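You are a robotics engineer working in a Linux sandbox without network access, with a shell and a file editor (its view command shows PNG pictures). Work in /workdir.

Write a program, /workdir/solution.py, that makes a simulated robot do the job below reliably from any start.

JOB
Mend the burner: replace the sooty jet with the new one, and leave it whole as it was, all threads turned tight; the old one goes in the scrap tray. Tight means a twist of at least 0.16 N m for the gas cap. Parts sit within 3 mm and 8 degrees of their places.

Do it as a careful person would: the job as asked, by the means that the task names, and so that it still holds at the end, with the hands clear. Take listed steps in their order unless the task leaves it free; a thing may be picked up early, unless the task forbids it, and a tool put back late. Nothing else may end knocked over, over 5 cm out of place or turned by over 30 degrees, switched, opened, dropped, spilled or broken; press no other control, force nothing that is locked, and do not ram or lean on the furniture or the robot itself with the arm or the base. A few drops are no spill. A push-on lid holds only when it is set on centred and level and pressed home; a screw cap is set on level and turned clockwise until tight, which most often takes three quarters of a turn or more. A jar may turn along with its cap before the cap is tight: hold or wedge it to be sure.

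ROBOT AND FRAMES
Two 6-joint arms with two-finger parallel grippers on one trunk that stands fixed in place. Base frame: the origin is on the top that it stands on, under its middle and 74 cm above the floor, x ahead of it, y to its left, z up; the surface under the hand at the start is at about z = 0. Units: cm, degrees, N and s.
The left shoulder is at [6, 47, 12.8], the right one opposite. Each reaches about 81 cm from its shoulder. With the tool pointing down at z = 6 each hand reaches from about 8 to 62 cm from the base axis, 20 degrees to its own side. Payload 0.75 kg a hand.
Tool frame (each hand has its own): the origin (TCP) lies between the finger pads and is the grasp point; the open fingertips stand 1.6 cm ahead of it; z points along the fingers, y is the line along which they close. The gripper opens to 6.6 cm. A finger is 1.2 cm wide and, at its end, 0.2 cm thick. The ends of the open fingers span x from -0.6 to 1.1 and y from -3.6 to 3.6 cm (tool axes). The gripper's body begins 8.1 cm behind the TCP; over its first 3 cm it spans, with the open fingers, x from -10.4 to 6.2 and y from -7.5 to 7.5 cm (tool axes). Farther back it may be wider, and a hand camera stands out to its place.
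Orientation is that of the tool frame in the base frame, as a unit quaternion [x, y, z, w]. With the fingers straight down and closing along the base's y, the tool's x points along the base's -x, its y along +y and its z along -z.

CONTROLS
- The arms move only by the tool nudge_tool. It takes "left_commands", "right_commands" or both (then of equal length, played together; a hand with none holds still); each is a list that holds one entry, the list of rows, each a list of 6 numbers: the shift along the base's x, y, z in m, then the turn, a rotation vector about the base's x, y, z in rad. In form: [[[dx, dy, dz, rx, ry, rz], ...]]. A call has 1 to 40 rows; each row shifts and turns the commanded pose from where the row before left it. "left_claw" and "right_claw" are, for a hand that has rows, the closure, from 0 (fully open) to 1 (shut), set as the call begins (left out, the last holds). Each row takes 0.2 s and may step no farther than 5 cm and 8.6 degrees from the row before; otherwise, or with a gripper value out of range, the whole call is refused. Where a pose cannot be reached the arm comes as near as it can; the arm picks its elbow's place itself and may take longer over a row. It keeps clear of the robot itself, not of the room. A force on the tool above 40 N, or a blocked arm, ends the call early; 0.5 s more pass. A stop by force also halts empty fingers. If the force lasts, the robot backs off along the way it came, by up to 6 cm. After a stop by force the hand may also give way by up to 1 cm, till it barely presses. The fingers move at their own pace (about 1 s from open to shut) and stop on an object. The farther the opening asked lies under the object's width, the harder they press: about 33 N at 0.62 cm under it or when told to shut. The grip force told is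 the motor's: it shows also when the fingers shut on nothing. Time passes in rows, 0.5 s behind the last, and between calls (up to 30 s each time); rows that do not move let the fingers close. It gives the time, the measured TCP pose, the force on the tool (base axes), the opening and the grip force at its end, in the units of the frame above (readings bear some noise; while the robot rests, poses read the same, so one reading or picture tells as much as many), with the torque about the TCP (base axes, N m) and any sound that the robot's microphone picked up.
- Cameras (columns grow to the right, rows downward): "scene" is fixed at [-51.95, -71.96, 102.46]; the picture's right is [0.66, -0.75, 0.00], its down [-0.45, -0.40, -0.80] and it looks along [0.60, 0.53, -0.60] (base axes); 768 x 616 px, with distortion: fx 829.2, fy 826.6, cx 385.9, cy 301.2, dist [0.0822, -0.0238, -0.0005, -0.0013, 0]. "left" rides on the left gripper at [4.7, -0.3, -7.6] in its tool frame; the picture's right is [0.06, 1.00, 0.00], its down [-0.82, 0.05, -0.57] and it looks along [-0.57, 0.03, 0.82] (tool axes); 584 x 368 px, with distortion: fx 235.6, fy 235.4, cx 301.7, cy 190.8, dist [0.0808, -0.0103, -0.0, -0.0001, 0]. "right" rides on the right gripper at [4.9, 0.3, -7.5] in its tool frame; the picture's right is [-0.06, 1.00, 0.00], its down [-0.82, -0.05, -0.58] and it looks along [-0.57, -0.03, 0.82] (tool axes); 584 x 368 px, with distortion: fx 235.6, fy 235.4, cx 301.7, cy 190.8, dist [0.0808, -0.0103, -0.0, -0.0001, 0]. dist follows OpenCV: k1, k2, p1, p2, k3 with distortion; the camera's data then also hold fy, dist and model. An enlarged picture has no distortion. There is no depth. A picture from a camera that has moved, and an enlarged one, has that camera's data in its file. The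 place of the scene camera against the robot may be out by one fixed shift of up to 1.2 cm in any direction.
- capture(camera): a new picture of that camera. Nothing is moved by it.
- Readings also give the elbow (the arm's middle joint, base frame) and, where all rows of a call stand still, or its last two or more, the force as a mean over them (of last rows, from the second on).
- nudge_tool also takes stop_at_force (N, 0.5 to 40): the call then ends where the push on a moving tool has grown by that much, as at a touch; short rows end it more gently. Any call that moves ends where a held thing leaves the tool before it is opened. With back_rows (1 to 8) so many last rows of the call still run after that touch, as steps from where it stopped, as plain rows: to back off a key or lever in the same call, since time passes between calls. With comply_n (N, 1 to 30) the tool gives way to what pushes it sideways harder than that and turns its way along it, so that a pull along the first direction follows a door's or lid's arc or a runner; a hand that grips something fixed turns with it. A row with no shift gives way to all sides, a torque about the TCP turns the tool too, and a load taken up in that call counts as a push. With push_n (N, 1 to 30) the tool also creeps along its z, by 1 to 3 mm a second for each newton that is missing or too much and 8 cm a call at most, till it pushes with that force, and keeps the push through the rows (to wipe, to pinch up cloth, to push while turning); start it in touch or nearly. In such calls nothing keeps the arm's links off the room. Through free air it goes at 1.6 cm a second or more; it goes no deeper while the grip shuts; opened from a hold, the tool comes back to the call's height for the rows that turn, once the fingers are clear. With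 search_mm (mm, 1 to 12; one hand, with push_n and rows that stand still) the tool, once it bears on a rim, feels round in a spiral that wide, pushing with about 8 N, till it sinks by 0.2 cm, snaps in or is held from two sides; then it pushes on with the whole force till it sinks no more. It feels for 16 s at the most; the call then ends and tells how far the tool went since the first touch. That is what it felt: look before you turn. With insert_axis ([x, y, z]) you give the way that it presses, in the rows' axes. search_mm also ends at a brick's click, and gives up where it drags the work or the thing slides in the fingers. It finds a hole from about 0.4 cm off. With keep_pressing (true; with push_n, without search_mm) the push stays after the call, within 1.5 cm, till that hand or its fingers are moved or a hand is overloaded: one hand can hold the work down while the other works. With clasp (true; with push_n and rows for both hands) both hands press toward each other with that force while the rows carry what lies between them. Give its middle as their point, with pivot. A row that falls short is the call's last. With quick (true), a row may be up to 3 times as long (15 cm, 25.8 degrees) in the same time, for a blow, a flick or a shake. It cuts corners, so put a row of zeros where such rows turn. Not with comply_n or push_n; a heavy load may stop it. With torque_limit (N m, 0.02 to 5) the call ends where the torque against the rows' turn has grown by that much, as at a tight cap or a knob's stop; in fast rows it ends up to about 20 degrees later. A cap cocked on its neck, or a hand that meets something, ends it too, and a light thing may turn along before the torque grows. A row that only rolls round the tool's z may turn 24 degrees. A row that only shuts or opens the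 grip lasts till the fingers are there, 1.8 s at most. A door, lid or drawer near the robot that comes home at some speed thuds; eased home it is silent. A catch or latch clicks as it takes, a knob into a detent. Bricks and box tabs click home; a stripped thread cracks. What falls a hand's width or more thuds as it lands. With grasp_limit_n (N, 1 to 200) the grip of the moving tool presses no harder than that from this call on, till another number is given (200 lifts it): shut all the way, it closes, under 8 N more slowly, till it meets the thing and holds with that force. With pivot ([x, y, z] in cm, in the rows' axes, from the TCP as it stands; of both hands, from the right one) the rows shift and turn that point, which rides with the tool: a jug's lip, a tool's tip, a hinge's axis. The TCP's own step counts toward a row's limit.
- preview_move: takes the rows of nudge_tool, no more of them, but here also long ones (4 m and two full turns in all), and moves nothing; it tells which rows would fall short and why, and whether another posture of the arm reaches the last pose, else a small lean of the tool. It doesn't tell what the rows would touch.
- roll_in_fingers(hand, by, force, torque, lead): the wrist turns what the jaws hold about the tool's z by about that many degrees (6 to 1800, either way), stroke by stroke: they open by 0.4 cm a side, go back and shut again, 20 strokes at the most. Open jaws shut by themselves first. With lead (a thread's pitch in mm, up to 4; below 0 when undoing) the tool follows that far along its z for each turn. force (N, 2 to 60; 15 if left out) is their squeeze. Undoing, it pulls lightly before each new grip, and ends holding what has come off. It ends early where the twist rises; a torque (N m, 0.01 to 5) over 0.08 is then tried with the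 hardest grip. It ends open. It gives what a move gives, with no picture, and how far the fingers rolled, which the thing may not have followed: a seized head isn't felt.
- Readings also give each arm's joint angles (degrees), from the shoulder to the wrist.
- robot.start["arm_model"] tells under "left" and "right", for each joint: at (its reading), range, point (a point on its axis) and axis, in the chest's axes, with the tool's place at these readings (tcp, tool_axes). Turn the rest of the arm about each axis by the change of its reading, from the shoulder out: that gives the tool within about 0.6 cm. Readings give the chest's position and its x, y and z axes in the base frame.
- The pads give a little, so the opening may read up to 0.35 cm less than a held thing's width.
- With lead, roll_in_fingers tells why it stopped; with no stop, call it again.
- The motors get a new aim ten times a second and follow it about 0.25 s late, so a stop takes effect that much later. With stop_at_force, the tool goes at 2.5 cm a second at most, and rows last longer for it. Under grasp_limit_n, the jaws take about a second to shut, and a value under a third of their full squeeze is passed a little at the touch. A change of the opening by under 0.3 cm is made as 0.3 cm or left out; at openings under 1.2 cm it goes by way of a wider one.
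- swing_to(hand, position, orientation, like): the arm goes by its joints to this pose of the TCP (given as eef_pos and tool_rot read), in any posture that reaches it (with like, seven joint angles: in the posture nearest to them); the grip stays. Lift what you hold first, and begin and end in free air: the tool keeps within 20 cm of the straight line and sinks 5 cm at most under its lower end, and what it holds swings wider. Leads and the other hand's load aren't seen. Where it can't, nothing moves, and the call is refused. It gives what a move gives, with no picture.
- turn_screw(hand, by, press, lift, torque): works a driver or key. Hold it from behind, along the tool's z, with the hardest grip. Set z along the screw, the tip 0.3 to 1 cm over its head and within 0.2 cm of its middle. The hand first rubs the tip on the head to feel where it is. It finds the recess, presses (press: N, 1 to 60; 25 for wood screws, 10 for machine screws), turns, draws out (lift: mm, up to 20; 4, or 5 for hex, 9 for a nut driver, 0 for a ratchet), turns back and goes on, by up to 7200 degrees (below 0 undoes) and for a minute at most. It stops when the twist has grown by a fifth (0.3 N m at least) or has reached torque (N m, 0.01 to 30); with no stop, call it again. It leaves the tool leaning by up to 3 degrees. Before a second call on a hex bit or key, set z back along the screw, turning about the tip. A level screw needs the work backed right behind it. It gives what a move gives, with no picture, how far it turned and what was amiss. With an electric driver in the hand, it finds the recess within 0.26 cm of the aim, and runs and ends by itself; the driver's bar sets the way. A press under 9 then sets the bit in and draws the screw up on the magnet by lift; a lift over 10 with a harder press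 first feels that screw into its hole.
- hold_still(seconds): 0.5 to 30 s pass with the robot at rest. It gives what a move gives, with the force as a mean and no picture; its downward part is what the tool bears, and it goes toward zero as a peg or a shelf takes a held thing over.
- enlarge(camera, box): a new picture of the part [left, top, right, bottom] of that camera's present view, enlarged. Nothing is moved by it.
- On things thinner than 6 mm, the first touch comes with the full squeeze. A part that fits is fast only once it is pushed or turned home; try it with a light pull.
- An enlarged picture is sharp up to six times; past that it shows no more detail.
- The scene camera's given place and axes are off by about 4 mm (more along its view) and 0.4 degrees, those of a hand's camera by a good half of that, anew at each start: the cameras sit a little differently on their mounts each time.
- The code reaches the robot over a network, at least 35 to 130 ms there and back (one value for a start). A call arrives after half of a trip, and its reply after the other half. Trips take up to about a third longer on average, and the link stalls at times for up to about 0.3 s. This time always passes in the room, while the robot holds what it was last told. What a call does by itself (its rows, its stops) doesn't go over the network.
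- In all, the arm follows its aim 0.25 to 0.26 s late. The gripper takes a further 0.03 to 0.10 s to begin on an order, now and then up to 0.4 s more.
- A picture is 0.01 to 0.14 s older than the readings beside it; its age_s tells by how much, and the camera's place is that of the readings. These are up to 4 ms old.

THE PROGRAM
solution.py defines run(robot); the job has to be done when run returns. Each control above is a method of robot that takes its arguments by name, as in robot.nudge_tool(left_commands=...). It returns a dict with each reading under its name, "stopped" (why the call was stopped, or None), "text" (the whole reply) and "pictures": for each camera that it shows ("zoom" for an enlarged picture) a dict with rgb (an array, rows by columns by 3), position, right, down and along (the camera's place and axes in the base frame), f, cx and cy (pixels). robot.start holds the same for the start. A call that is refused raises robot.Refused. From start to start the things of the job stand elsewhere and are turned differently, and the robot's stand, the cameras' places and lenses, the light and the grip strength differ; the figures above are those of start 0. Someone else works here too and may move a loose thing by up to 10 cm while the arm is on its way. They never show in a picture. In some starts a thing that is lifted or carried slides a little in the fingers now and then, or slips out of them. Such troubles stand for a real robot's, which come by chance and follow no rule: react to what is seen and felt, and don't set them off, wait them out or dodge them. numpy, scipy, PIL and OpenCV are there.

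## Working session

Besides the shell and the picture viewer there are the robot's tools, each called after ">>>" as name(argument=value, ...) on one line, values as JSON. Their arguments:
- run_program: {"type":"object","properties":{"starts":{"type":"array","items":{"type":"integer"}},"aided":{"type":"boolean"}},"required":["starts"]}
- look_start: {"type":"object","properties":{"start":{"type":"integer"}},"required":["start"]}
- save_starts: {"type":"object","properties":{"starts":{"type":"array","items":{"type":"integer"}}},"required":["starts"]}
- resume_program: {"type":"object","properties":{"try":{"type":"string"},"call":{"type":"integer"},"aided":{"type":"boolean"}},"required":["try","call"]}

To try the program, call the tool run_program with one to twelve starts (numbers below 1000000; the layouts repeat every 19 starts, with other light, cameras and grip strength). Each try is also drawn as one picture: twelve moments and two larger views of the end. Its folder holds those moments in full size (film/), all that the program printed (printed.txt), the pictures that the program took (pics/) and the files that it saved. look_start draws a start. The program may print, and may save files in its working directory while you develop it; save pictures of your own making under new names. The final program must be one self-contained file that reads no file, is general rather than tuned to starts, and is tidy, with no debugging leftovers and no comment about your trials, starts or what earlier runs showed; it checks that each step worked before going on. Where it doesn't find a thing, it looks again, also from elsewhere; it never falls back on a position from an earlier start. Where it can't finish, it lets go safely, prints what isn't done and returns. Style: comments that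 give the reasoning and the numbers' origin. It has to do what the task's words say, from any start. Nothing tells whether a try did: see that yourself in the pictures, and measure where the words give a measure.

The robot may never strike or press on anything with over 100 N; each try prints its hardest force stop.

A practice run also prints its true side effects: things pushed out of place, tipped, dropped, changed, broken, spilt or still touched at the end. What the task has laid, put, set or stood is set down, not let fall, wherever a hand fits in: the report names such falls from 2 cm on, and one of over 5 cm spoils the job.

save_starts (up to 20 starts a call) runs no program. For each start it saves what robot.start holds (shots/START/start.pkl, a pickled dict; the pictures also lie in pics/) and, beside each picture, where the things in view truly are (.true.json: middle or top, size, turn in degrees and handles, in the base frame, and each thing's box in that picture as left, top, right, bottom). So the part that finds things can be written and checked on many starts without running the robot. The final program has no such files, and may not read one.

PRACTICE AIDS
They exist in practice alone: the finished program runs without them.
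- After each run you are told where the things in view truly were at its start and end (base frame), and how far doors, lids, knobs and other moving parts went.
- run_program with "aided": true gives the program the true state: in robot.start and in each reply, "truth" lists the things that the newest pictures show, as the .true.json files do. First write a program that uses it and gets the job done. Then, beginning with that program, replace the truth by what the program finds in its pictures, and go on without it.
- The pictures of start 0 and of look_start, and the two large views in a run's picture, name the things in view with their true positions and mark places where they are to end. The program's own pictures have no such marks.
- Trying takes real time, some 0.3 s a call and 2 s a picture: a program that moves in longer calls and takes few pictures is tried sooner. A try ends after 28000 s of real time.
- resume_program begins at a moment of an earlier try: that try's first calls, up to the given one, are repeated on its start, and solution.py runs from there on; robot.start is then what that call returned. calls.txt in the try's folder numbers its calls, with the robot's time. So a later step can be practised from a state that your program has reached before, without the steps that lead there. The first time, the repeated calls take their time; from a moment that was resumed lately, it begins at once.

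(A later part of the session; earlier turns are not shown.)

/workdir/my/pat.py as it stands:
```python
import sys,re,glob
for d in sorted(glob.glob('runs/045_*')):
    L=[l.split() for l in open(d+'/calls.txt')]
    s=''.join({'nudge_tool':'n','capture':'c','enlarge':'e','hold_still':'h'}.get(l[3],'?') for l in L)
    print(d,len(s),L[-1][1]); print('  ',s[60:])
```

```bash
cd /workdir; sed -n 1400,1790p solution.py
```

```text
        for above in (0, 0.15, 0.3):
            poses = shifted(place.poses, above * Z)
            cost = self.rate(arm, arm.load, poses, hold, 1.2, place.depth) + place.costs[:, None]
            tools = poses @ inv(hold)
            cost += np.minimum(np.linalg.norm(arm.chain.solve(tools) - arm.q, axis=-1) / 20, 1)
            if np.isfinite(cost.min()):
                return tools[np.unravel_index(np.argmin(cost), cost.shape)]
        return None


# ------------------------------------------------------------------------------------------------
# Handling the parts.
# ------------------------------------------------------------------------------------------------
def upright(host, height, depth, spots=((0, 0),)):
    """The place of a part that stands in or over a host, with its lower end at that height."""
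    return Place(host, spun([pose((*spot, height)) for spot in spots], ALL_ROUND), depth)


def followed(T, before, after, part):
    """The tool's pose T, moved as a part's axis has moved; the part's spin is left out."""
    old, new = apply(before, part.grip * Z), apply(after, part.grip * Z)
    return shifted(turned(T, rotvec(swing(before[:3, 2], after[:3, 2])), old), new - old)


def alike(T, other, cm, degrees):
    d = difference(T, other)
    return np.linalg.norm(d[:3]) < cm and np.linalg.norm(d[3:]) < degrees


class Handler(Planner):
    """Takes parts and puts them down, checking each move by sight or by the fingers' opening."""

    def sight_host(self, arm, place, point):
        """Fits what holds a place, round a point of it. False if that had to be sought anew."""
        host = place.host if place else None
        if host is self.tray:
            picture = arm.picture(host.middle, host.radius + 2)
            if not self.look(arm, picture, host, [(host.pose, (1, 1, 0.15), (0.3, 0.3, 8))], 2.0, True):
                self.seek(host)
                return False
        elif isinstance(host, Part):
            self.locate(arm, host, weight=PLAIN)        # if little of it shows, its known pose is the better one
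        elif host:
            self.anchor(arm, arm.picture(point, 7.0), host)
        return True

    def locate(self, arm, part, **demands):
        """Fits a part close to where it should be, from where the arm is."""
        place, T = part.place, part.pose
        for fixed in (self.burner, self.rack):      # beside these, the room for the fingers has to be known well
            if not (place and place.depth) and fixed.pieces[0].gap(apply(inv(fixed.pose), part.middle)) < 2.5:
                self.anchor(arm, arm.picture(part.middle, 7.0), fixed)
        if place and place.depth:
            self.sight_host(arm, place, part.middle)
            guesses, reach = [(T, 0.15, (1, 1, 20)) for T in part.spins(T)], 0.7
        elif not lies(T):
            guesses, reach = [(turned(T, over * T[:3, 0], part.middle), (1, 1, 0.15), (1, 1, 20))
                              for over in (0, np.pi)], 1.5
        else:
            guesses, reach = [(turned(respun(T, Z), np.radians(yaw) * Z, part.middle), (1, 0.2, 1), (4, 10, 10))
                              for yaw in (0, -15, 15, 180)], 1.5
        picture = arm.picture(part.middle, part.radius + reach)
        return self.look(arm, picture, part, guesses, reach, reach > 1, tries=4, **demands)

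    def inspect(self, part):
        """Fits a part from the side, where it shows if it stands proud of its seat."""
        for elevations in ((20, 30), (40, 50), (60, 70)):
            arm = self.face(part.middle, 20, choices=[elevations])
            if arm and self.locate(arm, part):
                return True
        return False

    def sight_load(self, arm):
        """Fits the part in the fingers, where it may have slid or swung."""
        part = arm.load
        picture = arm.picture(part.middle, part.radius + 1.0)
        tool, spread = arm.tool, ((0.08, 0.08, 0.4), (2, 2, 20))
        same = [(T, *spread) for T in part.spins(part.pose)]
        moved = [(turned(backed(T, slid), np.radians(swung) * tool[:3, 1], apply(tool, Z)), 0.2, (5, 5, 20))
                 for T, *_ in same for slid in (0, 0.5) for swung in (0, -12, 12, -25, 25)]
        for guesses, reach, support in ((same, 0.3, 0.85), (moved, 0.8, 0.8), (same, 0.3, SEEN)):
            if self.look(arm, picture, part, guesses, reach, tries=3, support=support):
                arm.hold = inv(tool) @ part.pose
                break

    def sits(self, part, place):
        """Whether a part, as last seen, is in a place: within the tray's walls, or within the task's
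        3 mm of its seat and, to be safe, 6 of its 8 degrees."""
        if place.host is self.tray:
            return (np.abs(apply(inv(self.tray.pose), part.middle)) < (4.6, 6.1, 2.0)).all()
        if not place.depth:
            return True
        seat = place.nearest(part.pose[:3, 3])
        return np.linalg.norm(part.middle - apply(seat, part.pivot)) < 0.3 and angle(part.pose[:3, 2], seat[:3, 2]) < 6

    def find_again(self, part, *places):
        """Finds a part that is not where it was thought to be: in one of these places, or on the bench."""
        last = part.pose
        for place in places:
            if place and place.depth:
                part.place, part.pose = place, place.nearest(last[:3, 3])
                if np.linalg.norm(part.pose[:2, 3] - last[:2, 3]) < 3 and self.inspect(part):
                    return
        part.place, part.pose = None, last
        self.seek(part)

    def pick(self, part, goal, misses):
        """Takes a part. Gives the arm that holds it and the place to put it, or None after a miss."""
        # A part that keeps being found at the same spot may show badly from here, so the demands ease.
        for allowed, support in ((0.3, SEEN), (0.5, SEEN), (0.8, 0.55), (1.2, 0.5)):
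            arm, T, opening, place = self.choose_grasp(part, goal, misses)
            self.travel(arm, arm.chain.solve(backed(T, STAND_OFF)))
            arm.jaws(opening)
            before = part.pose
            if not self.locate(arm, part, support=support):
                self.find_again(part, part.place)
                continue
            planned, T = T, followed(T, before, part.pose, part)
            if alike(T, planned, allowed, 15 * allowed):
                break
        else:
            return None
        # At a lying part the fingertips may touch the floor; the limit lies above the joints' friction.
        arm.home_in(T, -4 * T[:3, 2], 0.12, tries=3, touch=22 if lies(part.pose) else None)
        gripped = alike(arm.tool, T, 0.7, 4) and arm.shut_on(part.span(inv(T) @ part.pose))
        # Fingertips that have got past the shoulder would take what the part stands in as well.
        if not gripped or difference(T, arm.tool)[:3] @ part.pose[:3, 2] > CLEAR - 0.05:
            arm.jaws(opening)
            arm.glide(backed(T, STAND_OFF))
            if not gripped:
                self.find_again(part, part.place)
            return None
        hold = inv(arm.tool) @ part.pose
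        if not endwise(hold):       # the fingers have pushed the part's axis into their middle plane
            axes = swing(hold[:3, 2], hold[:3, 2] * (1, 0, 1)) @ hold[:3, :3]
            hold = pose(apply(hold, part.grip * Z) * (1, 0, 1) - part.grip * axes[:, 2], axes)
        arm.load, arm.hold = part, hold
        T, height = arm.chain.forward(arm.meant), arm.tool[2, 3]
        arm.glide(shifted(T, 0.9 * Z), cm=0.4)
        depth = part.place.depth if part.place else 0.0
        if part is self.cap and depth and arm.tool[2, 3] < height + 0.35:      # the soft arm has not followed
            arm.glide(T)
            self.let_go(arm, part)
            raise Stuck("the gas cap is still on its thread")
        arm.glide(shifted(T, (depth + 3) * Z))
        return arm, place

    def let_go(self, arm, part):
        arm.jaws(part.span(arm.hold) + GRIPS[0][2])
        arm.glide(backed(arm.chain.forward(arm.meant), STAND_OFF), cm=1.2)

    def insert(self, arm, T, depth):
        """Lowers the held part into or over its host till the tool is at T. False if it stays on the rim."""
        part, seat = arm.load, (T @ arm.hold)[2, 3]
        arm.home_in(shifted(T, (depth + 0.35) * Z), 1.5 * Z, 0.08, arm.hold[:3, 3])
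        arm.glide(shifted(T, -0.05 * Z), cm=0.5)

        def short():
            """How far the part stays above its seat; it may only have slid down in the fingers."""
            if part.pose[2, 3] > seat + 0.25:
                self.sight_load(arm)
            return part.pose[2, 3] - seat

        # On its way down the cap may catch on the jet's head and then again on the neck.
        before, left = np.inf, short()
        while 0.25 < left < before - 0.3:
            arm.feel_in()
            before, left = left, short()
        return left <= 0.25

    def put(self, arm, goal):
        """Puts the held part in a place, or else lays it on the bench. True if it is then seen in the place."""
        part = arm.load
        for attempt in range(8):        # the last two are for laying it down, to be taken with another grasp
            for place in (goal, self.lying_room(part), self.any_room(arm))[attempt > 5:]:
                T = self.choose_setting(arm, place)
                if T is not None:
                    break
            else:
                raise Failed(f"there is no room to put the {part.name} down")
            self.travel(arm, arm.chain.solve(shifted(T, (place.depth + 2.5) * Z)))
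            if not self.sight_host(arm, place, (T @ arm.hold)[:3, 3] + place.depth * Z):
                continue
            self.sight_load(arm)
            planned, T = T, self.choose_setting(arm, place)
            if T is None or not alike(T, planned, 1.2, 10):
                continue
            if not place.depth:
                arm.home_in(shifted(T, 0.8 * Z), 1.5 * Z, 0.3)
                arm.glide(T, cm=0.5)
                break
            if self.insert(arm, T, place.depth):
                break
            arm.glide(shifted(T, (place.depth + 4) * Z))
            arm.correct_aim(0.7)
        else:
            raise Failed(f"the {part.name} could not be put down")
        self.let_go(arm, part)
        part.place = place
        if place.depth:
            part.pose = respun(place.nearest(part.pose[:3, 3]), part.pose[:3, 1])
        elif lies(part.pose):
            part.pose = shifted(part.pose, -0.3 * Z)
        if not self.locate(arm, part):
            self.find_again(part, place)
        return place is goal and self.sits(part, goal)

    def bring(self, part, goal):
        """Brings a part to a place, whatever slips or is moved on the way."""
        misses = 0
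        for _ in range(8):
            try:
                held = self.pick(part, goal, misses)
                misses = 0 if held else misses + 1
                if held and self.put(*held) and held[1] is goal:
                    return
            except Lost:
                # A falling part is quicker than the fingers. If they hold anything, it is the thinner top
                # of a part that has come to rest just below them, and they must open before they move.
                if self.active.opening > 0.3:
                    self.let_go(self.active, part)
                self.find_again(part, part.place, goal)
                if (goal.depth or goal.host is self.tray) and self.sits(part, goal):
                    return
        raise Failed(f"the {part.name} could not be brought to its place")


# ------------------------------------------------------------------------------------------------
# The job. As the leaflet shows, the jet hangs loose in the burner's neck, the filter stands on its
# spigot in the jet's head, and the cap is screwed over both: the cap's is the only thread.
# ------------------------------------------------------------------------------------------------
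class Job(Handler):
    """The steps of the job."""
    STROKE = 160        # the last joint turns this far to either side; its stops are at 175
    # Twists (N m) as read at the wrist. TIGHT is the 0.16 asked, plus 0.06 for the joint's friction
    # and 0.03 for noise. AMPLY_TIGHT is aimed for; a weak grip slips a little short of it.
    TIGHT, AMPLY_TIGHT = 0.25, 0.42

    def __init__(self, robot):
        super().__init__(robot)
        self.neck = upright(self.burner, NECK_TOP - JET_HEAD, JET_HEAD)
        filter_top = NECK_TOP - JET_HEAD + JET_LENGTH - SPIGOT + FILTER_LENGTH
        self.thread = upright(self.burner, CAP_LOOSE, filter_top - CAP_LOOSE)
        self.old_head = upright(self.old_jet, JET_LENGTH - SPIGOT, SPIGOT)
        self.new_head = upright(self.new_jet, JET_LENGTH - SPIGOT, SPIGOT)
        self.shelf = upright(self.rack, RACK_TOP - SPIGOT, SPIGOT, ((0, 5.02), (0, -5.02)))
        self.scrap = self.lying_room(self.old_jet, [TRAY_FLOOR * Z], self.tray)

    def over_cap(self, roll):
        """Sets an open hand round the cap's knurl, upright and centred, so that its last joint alone turns it."""
        cap = self.cap
        arm = min(self.arms, key=lambda arm: np.linalg.norm(arm.chain.shoulder - cap.middle))

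        def grasp():
            q = arm.chain.solve(pose((*self.burner.pose[:2, 3], cap.pose[2, 3] + cap.grip + 0.9), DOWN))
            return arm.chain.forward(np.r_[q[:5], roll])

        self.travel(arm, arm.chain.solve(backed(grasp(), STAND_OFF)))
        arm.jaws(arm.OPEN)
        self.sight_host(arm, self.thread, cap.middle)
        arm.home_in(grasp(), 3 * Z, 0.08)
        return arm

    def leave_cap(self, arm):
        arm.jaws(self.cap.width + 2)
        arm.glide(backed(arm.chain.forward(arm.meant), STAND_OFF), cm=1.2)

    def turn_cap(self, height, force=FULL_GRIP, **options):
        """Turns the cap, stroke by stroke, till its rim should be at a height. False if that ends early."""
        cap = self.cap
        sense = np.sign(cap.pose[2, 3] - height)        # clockwise is positive
        sink = sense * PITCH * self.STROKE / 180
        arm = self.over_cap(-sense * self.STROKE)
        free = False
        for stroke in range(int(np.ceil((cap.pose[2, 3] - height) / sink))):
            if stroke:
                arm.jaws(cap.width + 2)
                arm.roll(-2 * sense * self.STROKE)
            # A stop comes half a second late, so the cap meets its seat slowly.
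            start, step = arm.q[5], 6 if cap.pose[2, 3] - sink < CAP_SEATED + 0.08 else 22
            free = arm.shut_on(cap.width, force) and arm.roll(2 * sense * self.STROKE, sink, step, **options)
            cap.pose[2, 3] = np.clip(cap.pose[2, 3] - PITCH * (arm.q[5] - start) / 360, CAP_SEATED, CAP_LOOSE)
            if not free:
                break
        self.leave_cap(arm)
        return free

    def tighten(self):
        """Turns the seated cap on in steps so small that the soft wrist adds 0.16 N m at most with
        each. True if it has borne the twist asked, as the mean of three readings."""
        arm = self.over_cap(0)
        twists, borne = [0.0, 0.0], 0.0
        if arm.shut_on(self.cap.width):
            for _ in range(45):
                arm.roll(0.8)
                twists.append(-arm.twist)
                borne = max(borne, np.mean(twists[-3:]))
                if borne > self.TIGHT and twists[-1] > self.AMPLY_TIGHT:
                    break
        self.leave_cap(arm)
        return borne > self.TIGHT

    def take_cap_off(self):
        """Unscrews the cap and stands it on the bench. If it still holds, its height tells how far to go on."""
        self.cap.place = self.thread
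        for _ in range(6):
            if self.turn_cap(CAP_LOOSE + 0.05):
                try:
                    return self.bring(self.cap, self.standing_room(self.cap))
                except Stuck:
                    pass
            self.inspect(self.cap)
            self.cap.pose[2, 3] = min(self.cap.pose[2, 3], CAP_LOOSE)
        raise Failed("the gas cap does not come off")

    def take_filter_out(self):
        """With the cap off, the filter should show on the jet; it is sighted there before it is taken."""
        for part, place in ((self.old_jet, self.neck), (self.filter, self.old_head)):
            part.place, part.pose = place, place.poses[0, 0]
        self.bring(self.filter, self.shelf)

    def install(self, part, place):
        """Brings a part to its seat, till a look from the side shows it there."""
        for _ in range(3):
            self.bring(part, place)
            if self.inspect(part) and self.sits(part, place):
                return
        raise Failed(f"the {part.name} does not sit right")

    def put_cap_on(self):
        """The cap is run down with half the grip, which slips at the seat, and is tightened only once
        it is seen to be down. One that binds on the way is taken off and set on anew."""
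        for attempt in range(3):
            if attempt:
                self.take_cap_off()
            self.install(self.cap, self.thread)
            for _ in range(4):
                self.turn_cap(CAP_SEATED - 0.25, force=16, torque_limit=0.1)
                if self.inspect(self.cap) and self.cap.pose[2, 3] < CAP_SEATED + 0.15 and self.tighten():
                    return
        raise Failed("the gas cap does not screw home")

    def check_scrap(self):
        """Someone may have moved the sooty jet since, or the tray with the jet in it."""
        jet = self.old_jet
        inside = inv(self.tray.pose) @ jet.pose
        self.seek(self.tray)
        jet.pose = self.tray.pose @ inside
        if not self.locate(self.active, jet):
            self.find_again(jet)
        if not self.sits(jet, self.scrap):
            self.bring(jet, self.scrap)

    def stand_back(self):
        """Sets down or lets go of what the working hand may still hold, and takes it clear."""
        arm = self.active
        if arm and arm.load:
            self.put(arm, self.any_room(arm))
        elif arm and self.cap.pose is not None and np.linalg.norm(arm.tool[:3, 3] - self.cap.middle) < 3:
            self.leave_cap(arm)
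        if self.active:
            self.park(self.active)


def run(robot):
    job = Job(robot)
    steps = [
        ("look over the bench", job.survey),
        ("take the gas cap off", job.take_cap_off),
        ("stand the filter in the rack", job.take_filter_out),
        ("lay the sooty jet in the scrap tray", lambda: job.bring(job.old_jet, job.scrap)),
        ("fit the new jet", lambda: job.install(job.new_jet, job.neck)),
        ("fit the filter", lambda: job.install(job.filter, job.new_head)),
        ("screw the gas cap on tight", job.put_cap_on),
        ("check the scrap tray", job.check_scrap),
    ]
    try:
        while steps:
            steps[0][1]()
            steps.pop(0)
        print("The burner is mended, and the sooty jet lies in the scrap tray.")
    except Exception as trouble:        # whatever it is, the hands are still to be cleared
        print(f"Stopped because {trouble}. Not done: {'; '.join(name for name, _ in steps)}.")
    try:
        job.stand_back()
    except Exception as trouble:
        print(f"The hands are not clear, because {trouble}.")
```

>>> run_program(starts=[612,613,614,615,616,617,618,619,620,621,622,623])

```text
start 612: the program ran to its end; ended at 512 s after 277 calls; force stops 0; side effects: none; picture: runs/046_start612/film.png
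truly, at the start (base frame, cm): new jet middle [27.9, -34.2, 0.6], turned 101.0 degrees; gas cap middle [22.0, -13.0, 15.8], turned -90.0 degrees; scrap tray top [22.0, 23.0, 0.4], turned -90.0 degrees; leaflet middle [57.2, -23.5, 13.3], turned -81.0 degrees; scrap tray middle [22.0, 23.0, 1.4], turned -90.0 degrees
truly, at the end (base frame, cm): gas cap middle [22.0, -13.0, 15.8], turned 51.0 degrees; sooty jet middle [22.4, 23.0, 1.0], turned 171.0 degrees; scrap tray top [22.0, 23.0, 0.4], turned -90.0 degrees; scrap tray middle [22.0, 23.0, 1.4], turned -90.0 degrees; leaflet middle [57.2, -23.5, 13.3], turned -81.0 degrees
truly, parts that move: ball valve lever turns from 90 (shut) to 0 (open) degrees: 0 at the start, 0 to 0 on the way, 0 at the end
The burner is mended, and the sooty jet lies in the scrap tray.

start 613: the program ran to its end; ended at 537 s after 284 calls; force stops 0; side effects: none; picture: runs/046_start613/film.png
truly, at the start (base frame, cm): new jet middle [20.7, -24.9, 0.6], turned 25.0 degrees; gas cap middle [22.0, -13.0, 15.8], turned -90.0 degrees; scrap tray top [22.0, 23.0, 0.4], turned -90.0 degrees; scrap tray middle [22.0, 23.0, 1.4], turned -90.0 degrees; leaflet middle [60.4, -12.5, 13.3], turned -94.0 degrees
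truly, at the end (base frame, cm): gas cap middle [22.0, -13.0, 15.8], turned 81.0 degrees; sooty jet middle [22.3, 22.8, 1.0], turned 169.0 degrees; scrap tray top [22.0, 23.0, 0.4], turned -90.0 degrees; scrap tray middle [22.0, 23.0, 1.4], turned -90.0 degrees
truly, parts that move: ball valve lever turns from 90 (shut) to 0 (open) degrees: 0 at the start, 0 to 0 on the way, 0 at the end
The burner is mended, and the sooty jet lies in the scrap tray.

start 614: the program ran to its end; ended at 719 s after 380 calls; force stops 0; side effects: none; picture: runs/046_start614/film.png
truly, at the start (base frame, cm): new jet middle [10.7, -13.2, 0.6], turned -139.0 degrees; gas cap middle [27.0, 2.0, 15.8], turned -90.0 degrees; scrap tray top [27.0, 38.0, 0.4], turned -90.0 degrees; scrap tray middle [27.0, 38.0, 1.4], turned -90.0 degrees; leaflet middle [58.7, -0.1, 13.3], turned -70.0 degrees
truly, at the end (base frame, cm): gas cap middle [27.0, 2.0, 15.8], turned 22.0 degrees; sooty jet middle [27.5, 38.0, 1.0], turned 171.0 degrees; scrap tray top [27.0, 38.0, 0.4], turned -90.0 degrees; scrap tray middle [27.0, 38.0, 1.4], turned -90.0 degrees
truly, parts that move: ball valve lever turns from 90 (shut) to 0 (open) degrees: 0 at the start, 0 to 0 on the way, 0 at the end
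The burner is mended, and the sooty jet lies in the scrap tray.

start 615: the program ran to its end; ended at 518 s after 275 calls; force stops 0; side effects: none; picture: runs/046_start615/film.png
truly, at the start (base frame, cm): new jet middle [23.8, -16.6, 0.6], turned -12.0 degrees; gas cap middle [22.0, -3.0, 15.8], turned -90.0 degrees; scrap tray top [22.0, 33.0, 0.4], turned -90.0 degrees; leaflet middle [50.3, -7.2, 13.3], turned -80.0 degrees; scrap tray middle [22.0, 33.0, 1.4], turned -90.0 degrees
truly, at the end (base frame, cm): gas cap middle [22.0, -3.0, 15.8], turned 18.0 degrees; sooty jet middle [22.0, 33.4, 1.0], turned -101.0 degrees; scrap tray top [22.0, 33.0, 0.4], turned -90.0 degrees; scrap tray middle [22.0, 33.0, 1.4], turned -90.0 degrees; ball valve lever middle [63.3, -57.0, 4.8], turned to 0.0 degrees (shut 90.0, open 0.0)
truly, parts that move: ball valve lever turns from 90 (shut) to 0 (open) degrees: 0 at the start, 0 to 0 on the way, 0 at the end
The burner is mended, and the sooty jet lies in the scrap tray.

start 616: the program ran to its end; ended at 604 s after 313 calls; force stops 0; side effects: none; picture: runs/046_start616/film.png
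truly, at the start (base frame, cm): new jet middle [13.1, -28.0, 0.6], turned -112.0 degrees; gas cap middle [27.0, 2.0, 15.8], turned -90.0 degrees; scrap tray top [27.0, 38.0, 0.4], turned -90.0 degrees; scrap tray middle [27.0, 38.0, 1.4], turned -90.0 degrees
truly, at the end (base frame, cm): gas cap middle [27.0, 2.0, 15.8], turned 71.0 degrees; sooty jet middle [26.9, 37.6, 1.0], turned -174.0 degrees; scrap tray top [27.0, 38.0, 0.4], turned -90.0 degrees; scrap tray middle [27.0, 38.0, 1.4], turned -90.0 degrees
truly, parts that move: ball valve lever turns from 90 (shut) to 0 (open) degrees: 0 at the start, 0 to 0 on the way, 0 at the end
The burner is mended, and the sooty jet lies in the scrap tray.

start 617: the program ran to its end; ended at 519 s after 269 calls; force stops 0; side effects: none; picture: runs/046_start617/film.png
truly, at the start (base frame, cm): new jet middle [34.0, -14.4, 0.6], turned -148.0 degrees; gas cap middle [27.0, -3.0, 15.8], turned -90.0 degrees; scrap tray top [27.0, 33.0, 0.4], turned -90.0 degrees; leaflet middle [52.9, -1.4, 13.3], turned -100.0 degrees; scrap tray middle [27.0, 33.0, 1.4], turned -90.0 degrees
truly, at the end (base frame, cm): gas cap middle [27.0, -3.0, 15.8], turned 45.0 degrees; sooty jet middle [26.9, 33.5, 1.0], turned -101.0 degrees; scrap tray top [27.0, 33.0, 0.4], turned -90.0 degrees; scrap tray middle [27.0, 33.0, 1.4], turned -90.0 degrees
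The burner is mended, and the sooty jet lies in the scrap tray.

start 618: the program ran to its end; ended at 613 s after 323 calls; force stops 0; side effects: none; picture: runs/046_start618/film.png
truly, at the start (base frame, cm): new jet middle [38.5, 4.4, 0.6], turned -57.0 degrees; gas cap middle [27.0, 2.0, 15.8], turned -90.0 degrees; scrap tray top [27.0, 38.0, 0.4], turned -90.0 degrees; scrap tray middle [27.0, 38.0, 1.4], turned -90.0 degrees
truly, at the end (base frame, cm): gas cap middle [27.0, 2.0, 15.8], turned 18.0 degrees; sooty jet middle [26.9, 38.5, 1.0], turned -101.0 degrees; scrap tray top [27.0, 38.0, 0.4], turned -90.0 degrees; scrap tray middle [27.0, 38.0, 1.4], turned -90.0 degrees
The burner is mended, and the sooty jet lies in the scrap tray.

start 619: the program ran to its end; ended at 585 s after 303 calls; force stops 0; side effects: none; picture: runs/046_start619/film.png
truly, at the start (base frame, cm): new jet middle [16.9, 0.9, 0.6], turned 80.0 degrees; gas cap middle [27.0, 2.0, 15.8], turned -90.0 degrees; scrap tray top [27.0, 38.0, 0.4], turned -90.0 degrees; scrap tray middle [27.0, 38.0, 1.4], turned -90.0 degrees
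truly, at the end (base frame, cm): gas cap middle [27.0, 2.0, 15.8], turned -166.0 degrees; sooty jet middle [26.9, 37.5, 1.0], turned -174.0 degrees; scrap tray top [27.0, 38.0, 0.4], turned -90.0 degrees; scrap tray middle [27.0, 38.0, 1.4], turned -90.0 degrees
truly, parts that move: ball valve lever turns from 90 (shut) to 0 (open) degrees: 0 at the start, 0 to 0 on the way, 0 at the end
The burner is mended, and the sooty jet lies in the scrap tray.

start 620: the program ran to its end; ended at 533 s after 284 calls; force stops 0; side effects: none; picture: runs/046_start620/film.png
truly, at the start (base frame, cm): new jet middle [9.3, -15.1, 0.6], turned 160.0 degrees; gas cap middle [22.0, -13.0, 15.8], turned -90.0 degrees; scrap tray top [22.0, 23.0, 0.4], turned -90.0 degrees; leaflet middle [52.6, -16.8, 13.3], turned -91.0 degrees; scrap tray middle [22.0, 23.0, 1.4], turned -90.0 degrees
truly, at the end (base frame, cm): gas cap middle [22.0, -13.0, 15.8], turned 56.0 degrees; sooty jet middle [22.3, 23.0, 1.0], turned 169.0 degrees; scrap tray top [22.0, 23.0, 0.4], turned -90.0 degrees; scrap tray middle [22.0, 23.0, 1.4], turned -90.0 degrees; leaflet middle [52.6, -16.8, 13.3], turned -91.0 degrees
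The burner is mended, and the sooty jet lies in the scrap tray.

start 621: the program ran to its end; ended at 564 s after 289 calls; force stops 0; side effects: none; picture: runs/046_start621/film.png
truly, at the start (base frame, cm): new jet middle [15.6, -13.1, 0.6], turned 36.0 degrees; gas cap middle [22.0, -3.0, 15.8], turned -90.0 degrees; sooty jet middle [22.0, -3.0, 12.8], turned -90.0 degrees; scrap tray top [22.0, 33.0, 0.4], turned -90.0 degrees; leaflet middle [49.3, -6.4, 13.3], turned -107.0 degrees; scrap tray middle [22.0, 33.0, 1.4], turned -90.0 degrees
truly, at the end (base frame, cm): new jet middle [22.0, -3.0, 12.8], turned 104.0 degrees; gas cap middle [22.0, -3.0, 15.8], turned 30.0 degrees; sooty jet middle [22.1, 33.4, 1.0], turned -101.0 degrees; scrap tray top [22.0, 33.0, 0.4], turned -90.0 degrees; scrap tray middle [22.0, 33.0, 1.4], turned -90.0 degrees; ball valve lever middle [63.2, -57.0, 4.8], turned to 0.0 degrees (shut 90.0, open 0.0)
truly, parts that move: ball valve lever turns from 90 (shut) to 0 (open) degrees: 0 at the start, 0 to 0 on the way, 0 at the end
The burner is mended, and the sooty jet lies in the scrap tray.

start 622: the program ran to its end; ended at 514 s after 273 calls; force stops 0; side effects: none; picture: runs/046_start622/film.png
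truly, at the start (base frame, cm): new jet middle [14.3, -26.1, 0.6], turned -65.0 degrees; gas cap middle [22.0, -3.0, 15.8], turned -90.0 degrees; scrap tray top [22.0, 33.0, 0.4], turned -90.0 degrees; scrap tray middle [22.0, 33.0, 1.4], turned -90.0 degrees; leaflet middle [59.4, -14.1, 13.3], turned -81.0 degrees
truly, at the end (base frame, cm): gas cap middle [22.0, -3.0, 15.8], turned 6.0 degrees; sooty jet middle [22.3, 33.1, 1.0], turned 172.0 degrees; scrap tray top [22.0, 33.0, 0.4], turned -90.0 degrees; scrap tray middle [22.0, 33.0, 1.4], turned -90.0 degrees; ball valve lever middle [63.3, -57.0, 4.8], turned to 0.0 degrees (shut 90.0, open 0.0)
truly, parts that move: ball valve lever turns from 90 (shut) to 0 (open) degrees: 0 at the start, 0 to 0 on the way, 0 at the end
The burner is mended, and the sooty jet lies in the scrap tray.

start 623: the program ran to its end; ended at 507 s after 265 calls; force stops 0; side effects: none; picture: runs/046_start623/film.png
truly, at the start (base frame, cm): new jet middle [12.3, -28.2, 0.6], turned -144.0 degrees; gas cap middle [22.0, -13.0, 15.8], turned -90.0 degrees; scrap tray top [22.0, 23.0, 0.4], turned -90.0 degrees; leaflet middle [51.8, -21.8, 13.3], turned -102.0 degrees; scrap tray middle [22.0, 23.0, 1.4], turned -90.0 degrees
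truly, at the end (base frame, cm): gas cap middle [22.0, -13.0, 15.8], turned 41.0 degrees; sooty jet middle [22.5, 22.9, 1.0], turned 172.0 degrees; scrap tray top [22.0, 23.0, 0.4], turned -90.0 degrees; scrap tray middle [22.0, 23.0, 1.4], turned -90.0 degrees; leaflet middle [51.8, -21.8, 13.3], turned -102.0 degrees
The burner is mended, and the sooty jet lies in the scrap tray.
```

```bash
cd /workdir; sed -i "s#runs/045_\*#runs/046_*#" my/pat.py; python3 my/pat.py; head -5 runs/046_start614/calls.txt; cat my/mont.py; ls runs/046_start614/pics | wc -l
```

```text
runs/046_start612 277 511.6
   nnnnnnnnnnnnnnnnnneennnnnennnnenneeennnnnneennnnnneennneennnnneennnnennnennnnnneennnneeneenneennnnneeennnneeeneeennennnnneennnnennhnneeneennennnnnnnnnnnnnnnnnnnnnneennennnnnnnnnnnnnnnnnnnnnnnnnnnnnnnnnnnnnnnnnncnnceen
runs/046_start613 284 537.1
   nnnnnnnnnnnnnnnnneennnnnnnennnnenneeennnnnnneennnnneennneennnnnneennnnennnennnnnneennnneeneenneennnnneeennnneeeneeennecncnennennnnnneennnnneeneennennnnnnnnnnnnnnnnnnnnnnnneennennnnnnnnnnnnnnnnnnnnnnnnnnnnnnnnnnnnnnnnncnnceen
runs/046_start614 380 719.2
   encnncncencnccnnceenceenncncncncncncenncncncnccnnceenceecncncncnecnncennennnnnnnnnnnnnnnnnnnnnnnneennnnnnnennnnennneeennnnnneennnnnnnneennneennnnhnneenneennnnnnneennnnennnennnnnneennnenneeneenneennnnneeennnennhnneeeneeennnennnnnnneennnnnnenneeneennennnnnnnnnnnnnnnnnnnnnnneennennnnnnnnnnnnnnnnnnnnnnnnnnnnnnnnnnnnncnceen
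runs/046_start615 275 518.0
   nnnnnnnnnnnnnnnnnnnneennnnnennnnenneeennnnnneennnnneennneennnnneennnnennnennnnnneennnneeneenneennnnneeennnnneeeneeennecncnennennnnneennnnneeneennennnnnnnnnnnnnnnnnnnnnnnnneennennnnnnnnnnnnnnnnnnnnnnnnnnnnnnnncnnceen
runs/046_start616 313 604.2
   cnncennennnnnnnnnnnnnnnnnnnnnnnneennnnnnennnnennneeennnnneennnnnnneennneennnnhnneenneennnnnneennnnennnennnnnnnneennnneeneenneennnnneeennnennhnneeeneeennnennnnnneennnnneeneennennnnnnnnnnnnnnnnnnnnnneennennnnnnnnnnnnnnnnnnnnnnnnnnnnnnnnnnnnnnnnnnnnncnceen
runs/046_start617 269 518.9
   nnnnnnnnnnnnnnnnnnnnneennnnnennnnenneeennnnneennnneennneennnnneennnnennnennnnnneennnnneeneenneennnnneeennnnnneeeneeennennnnnneennnnnnenhnneeneennennnnnnnnnnnnnnnnnnnnnnneennennnnnnnnnnnnnnnnnnnnnnnnnnnncnnceen
runs/046_start618 323 613.4
   ncennennnnnnnnnnnnnnnnnnnnnnnnnnneennnnnennnnennneeennnnneennnnnnenneennneennnnneennnnennnennnnnnnneennnnnnneeneenneennnnnnneeennnnnnnneeeneeennnennnnnhnncncnennennnnneennnnenhnneeneennennnnnnnnnnnnnnnnnnnnnnnneennennnnnnnnnnnnnnnnnnnnnnnnnnnnnnnnnnnnnnnnnncnceen
runs/046_start619 303 585.2
   ecnncennennnnnnnnnnnnnnnnnnnnnnnneennnnnnnennnnennneeennnnnneennenneennneennnnneennnnennennnnnneennnnneeneennneennnnnneeennennhnneeeneeennnecncnennennnnneennnnneeneennennnnnnnnnnnnnnnnnnnnnnneennennnnnnnnnnnnnnnnnnnnnnnnnnnnnnnnnnnnnnnnncnceen
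runs/046_start620 284 532.9
   ncennnennnnnnnnnnnnnnnnnnnnnnnneennnnnennnnenneeennnnnneennnneennneennnnnneennnnennnennnnnneennnneeneenneennnnneeennnneeeneeennennnnneennenhnneeneennennnnnnnnnnnnnnnnnnnnnneennennnnnnnnnnnnnnnnnnnnnnnnnnnnnnnnnnnnnnnncnnceen
runs/046_start621 289 564.2
   nnnnnnnnnnnnnnnnnnneennnnnnennnnenneeennnnneennnnnneennneennnnneennnnennnennnnnnneennnneeneenneennnnneeennenhnneeeneeennennnnnneennnnnenhnneeneennennnnnnnnnnnnnnnnnnnnnnnneennennnnnnnnnnnnnnnnnnnnnnnnnnnnnnnnnnnnnnnnnnnnnncnnceen
runs/046_start622 273 513.7
   nnnnnnnnnnnnnnnnnnneennnnnennnnenneeennnnneennnnnnnneennneennnnnneennnnennnennnnnneennnneeneenneennnnneeennnneeeneeennennnnneennnenhnneeneennennnnnnnnnnnnnnnnnnnnnnnnnneennennnnnnnnnnnnnnnnnnnnnnnnnnnnnnnnncnnceen
runs/046_start623 265 506.7
   nnnnnnnnnnnnnnnnnnnneennnnnennnnenneeennnnneennnnneennneennnnnneennnnennnennnnnneennnneeneenneennnnnneeennnnneeeneeennennnnneennnnenhnneeneennennnnnnnnnnnnnnnnnnnnnnneennennnnnnnnnnnnnnnnnnnnnnnnnnncnnceen
1 2.8 s nudge_tool
2 4.1 s nudge_tool
3 4.2 s capture
4 4.3 s capture
5 6.7 s nudge_tool
import sys, cv2, numpy as np
d=sys.argv[1]; out=sys.argv[2]; names=sys.argv[3:]
ims=[]
for n in names:
    im=cv2.imread(f"{d}/pics/{n}.png"); h,w=im.shape[:2]
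    s=min(400/w,300/h); im=cv2.resize(im,(int(w*s),int(h*s)),interpolation=cv2.INTER_AREA)
    c=np.zeros((300,400,3),np.uint8); c[:im.shape[0],:im.shape[1]]=im
    cv2.putText(c,n,(4,16),0,0.55,(0,255,255),1); ims.append(c)
while len(ims)%4: ims.append(np.zeros((300,400,3),np.uint8))
cv2.imwrite(out,np.vstack([np.hstack(ims[i:i+4]) for i in range(0,len(ims),4)]))
270
```

View /workdir/runs/046_start614/film.png

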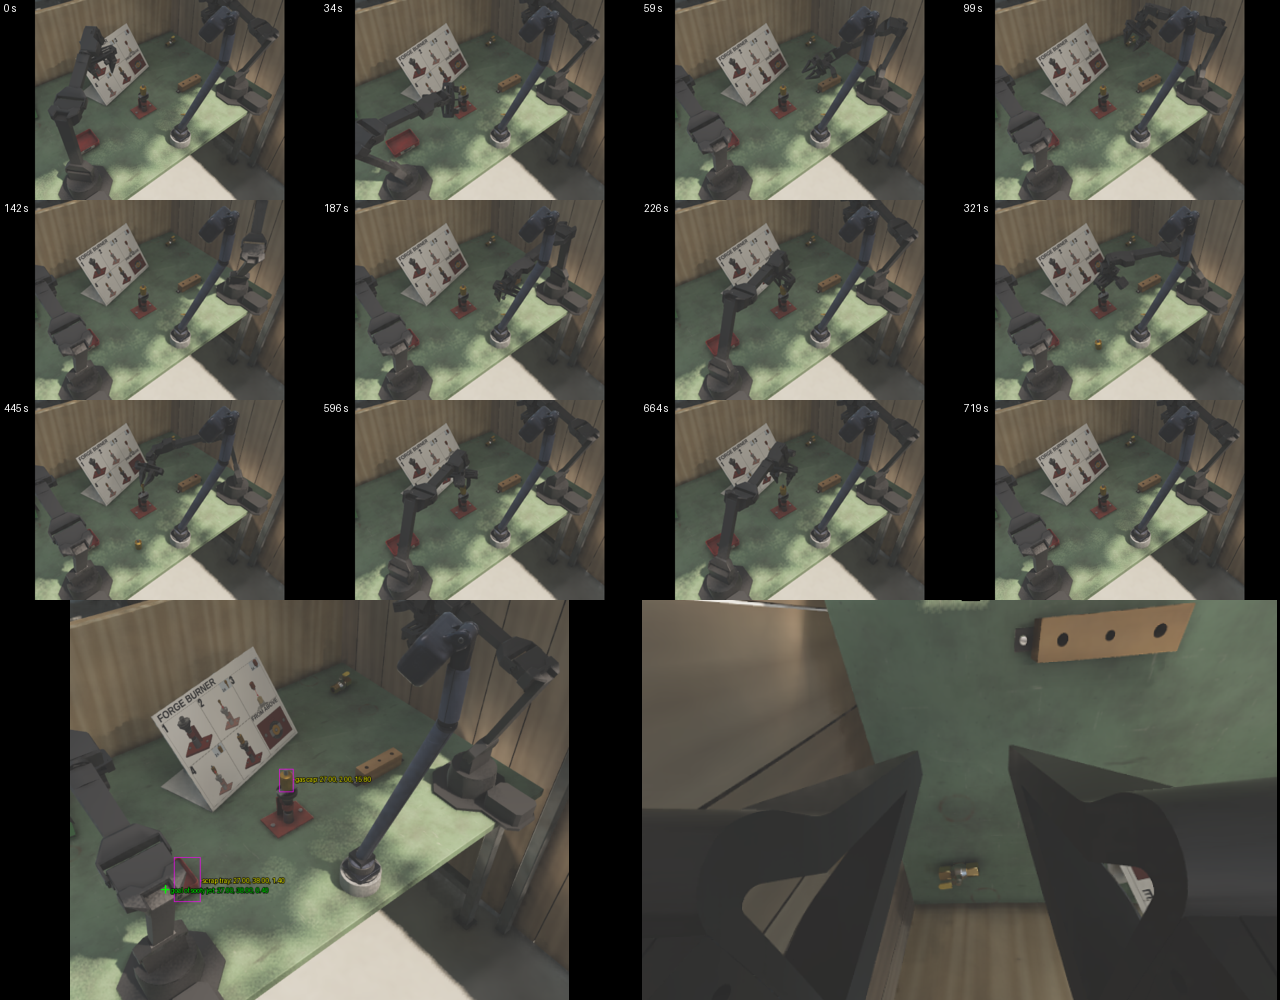

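```bash
cd /workdir; ls runs/046_start618/pics | grep png | tr '\n' ' '; echo; for r in 046_start618 046_start613 046_start615 046_start619 045_start600; do echo $r; awk '$4=="capture" || $4=="hold_still" {printf "%s(%s,%ss) ",$1,substr($4,1,1),$2}' runs/$r/calls.txt; echo; done
```

```text
000_left.png 000_right.png 000_scene.png 003_scene.png 004_scene.png 006_left.png 007_zoom.png 010_left.png 011_zoom.png 013_zoom.png 015_zoom.png 018_zoom.png 020_zoom.png 023_zoom.png 026_left.png 030_zoom.png 032_zoom.png 035_zoom.png 038_zoom.png 041_zoom.png 043_right.png 044_scene.png 046_right.png 047_zoom.png 050_right.png 051_zoom.png 055_left.png 058_right.png 059_zoom.png 061_zoom.png 064_right.png 065_zoom.png 066_scene.png 068_right.png 071_zoom.png 072_scene.png 076_left.png 077_zoom.png 081_zoom.png 116_zoom.png 117_zoom.png 124_zoom.png 130_zoom.png 135_zoom.png 136_zoom.png 137_zoom.png 144_zoom.png 145_zoom.png 153_zoom.png 156_zoom.png 157_zoom.png 162_zoom.png 163_zoom.png 170_zoom.png 171_zoom.png 176_zoom.png 181_zoom.png 191_zoom.png 192_zoom.png 201_zoom.png 202_zoom.png 204_zoom.png 205_zoom.png 209_zoom.png 210_zoom.png 219_zoom.png 220_zoom.png 221_zoom.png 231_zoom.png 232_zoom.png 233_zoom.png 235_zoom.png 236_zoom.png 237_zoom.png 241_zoom.png 251_scene.png 253_left.png 255_zoom.png 258_zoom.png 265_zoom.png 266_zoom.png 271_zoom.png 277_zoom.png 278_zoom.png 280_zoom.png 281_zoom.png 284_zoom.png 312_zoom.png 313_zoom.png 316_zoom.png 360_scene.png 362_left.png 363_zoom.png 364_zoom.png 
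046_start618
3(c,3.4s) 4(c,3.5s) 6(c,5.6s) 9(c,11.0s) 22(c,34.3s) 35(c,64.9s) 36(c,65.6s) 38(c,68.0s) 41(c,71.3s) 45(c,78.6s) 48(c,83.5s) 52(c,88.8s) 54(c,89.1s) 56(c,92.1s) 59(c,96.1s) 62(c,102.5s) 212(h,411.0s) 215(c,414.6s) 217(c,416.8s) 236(h,457.1s) 318(c,604.8s) 320(c,608.4s) 
046_start613
3(c,3.3s) 4(c,3.4s) 6(c,5.9s) 9(c,11.8s) 22(c,37.6s) 35(c,66.8s) 36(c,67.3s) 38(c,70.8s) 40(c,71.2s) 42(c,73.8s) 45(c,77.0s) 48(c,82.7s) 179(c,346.7s) 181(c,349.4s) 278(c,526.4s) 281(c,533.2s) 
046_start615
3(c,7.0s) 4(c,7.0s) 6(c,10.0s) 10(c,16.8s) 23(c,37.8s) 36(c,63.6s) 37(c,64.2s) 39(c,67.0s) 41(c,67.2s) 43(c,70.1s) 46(c,73.1s) 49(c,78.6s) 179(c,333.9s) 181(c,336.5s) 269(c,508.2s) 272(c,514.8s) 
046_start619
3(c,3.5s) 4(c,3.6s) 6(c,5.8s) 9(c,10.8s) 22(c,38.1s) 35(c,69.4s) 36(c,70.1s) 38(c,72.5s) 42(c,77.4s) 46(c,82.7s) 50(c,88.2s) 52(c,90.8s) 55(c,94.0s) 57(c,94.4s) 59(c,97.1s) 62(c,100.1s) 65(c,107.0s) 187(h,378.8s) 201(c,400.5s) 203(c,403.2s) 298(c,578.0s) 300(c,582.2s) 
045_start600
3(c,3.9s) 4(c,4.0s) 6(c,7.9s) 19(c,34.0s) 32(c,64.6s) 33(c,65.5s) 35(c,67.4s) 39(c,71.8s) 43(c,77.3s) 47(c,83.0s) 49(c,85.6s) 52(c,89.0s) 54(c,89.4s) 56(c,92.1s) 59(c,95.2s) 61(c,98.0s) 63(c,100.9s) 65(c,103.5s) 67(c,105.5s) 69(c,107.9s) 71(c,111.4s) 74(c,115.5s) 202(h,404.3s) 216(c,426.5s) 218(c,429.2s) 239(h,474.1s) 317(c,635.4s) 319(c,638.6s) 
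```

```bash
cd /workdir; python3 - <<'E'
import glob,os,cv2,numpy as np
rows=[]
for r in ['046_start618','046_start613','046_start615','046_start619','045_start600']:
    P=sorted(os.path.basename(p)[:-4] for p in glob.glob(f'runs/{r}/pics/*.png'))
    idx=[i for i,p in enumerate(P) if p.endswith('scene') and int(p[:3])>150]
    i=idx[0]
    names=[P[i-1],P[i],P[i+1],P[i+2]]
    print(r,names,[P[k] for k in idx])
    ims=[]
    for n in names:
        im=cv2.imread(f"runs/{r}/pics/{n}.png"); h,w=im.shape[:2]
        s=min(400/w,280/h); im=cv2.resize(im,(int(w*s),int(h*s)),interpolation=cv2.INTER_AREA)
        c=np.zeros((280,400,3),np.uint8); c[:im.shape[0],:im.shape[1]]=im
        cv2.putText(c,r[-3:]+' '+n,(4,16),0,0.55,(0,255,255),1); ims.append(c)
    rows.append(np.hstack(ims))
cv2.imwrite('my/extra_views.png',np.vstack(rows))
E
```

```text
046_start618 ['241_zoom', '251_scene', '253_left', '255_zoom'] ['251_scene', '360_scene']
046_start613 ['209_zoom', '210_scene', '212_right', '214_zoom'] ['210_scene', '316_scene']
046_start615 ['211_zoom', '212_scene', '214_right', '216_zoom'] ['212_scene', '309_scene']
046_start619 ['234_zoom', '235_scene', '237_left', '239_zoom'] ['235_scene', '338_scene']
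045_start600 ['251_zoom', '252_scene', '254_left', '256_zoom'] ['252_scene', '360_scene']
```

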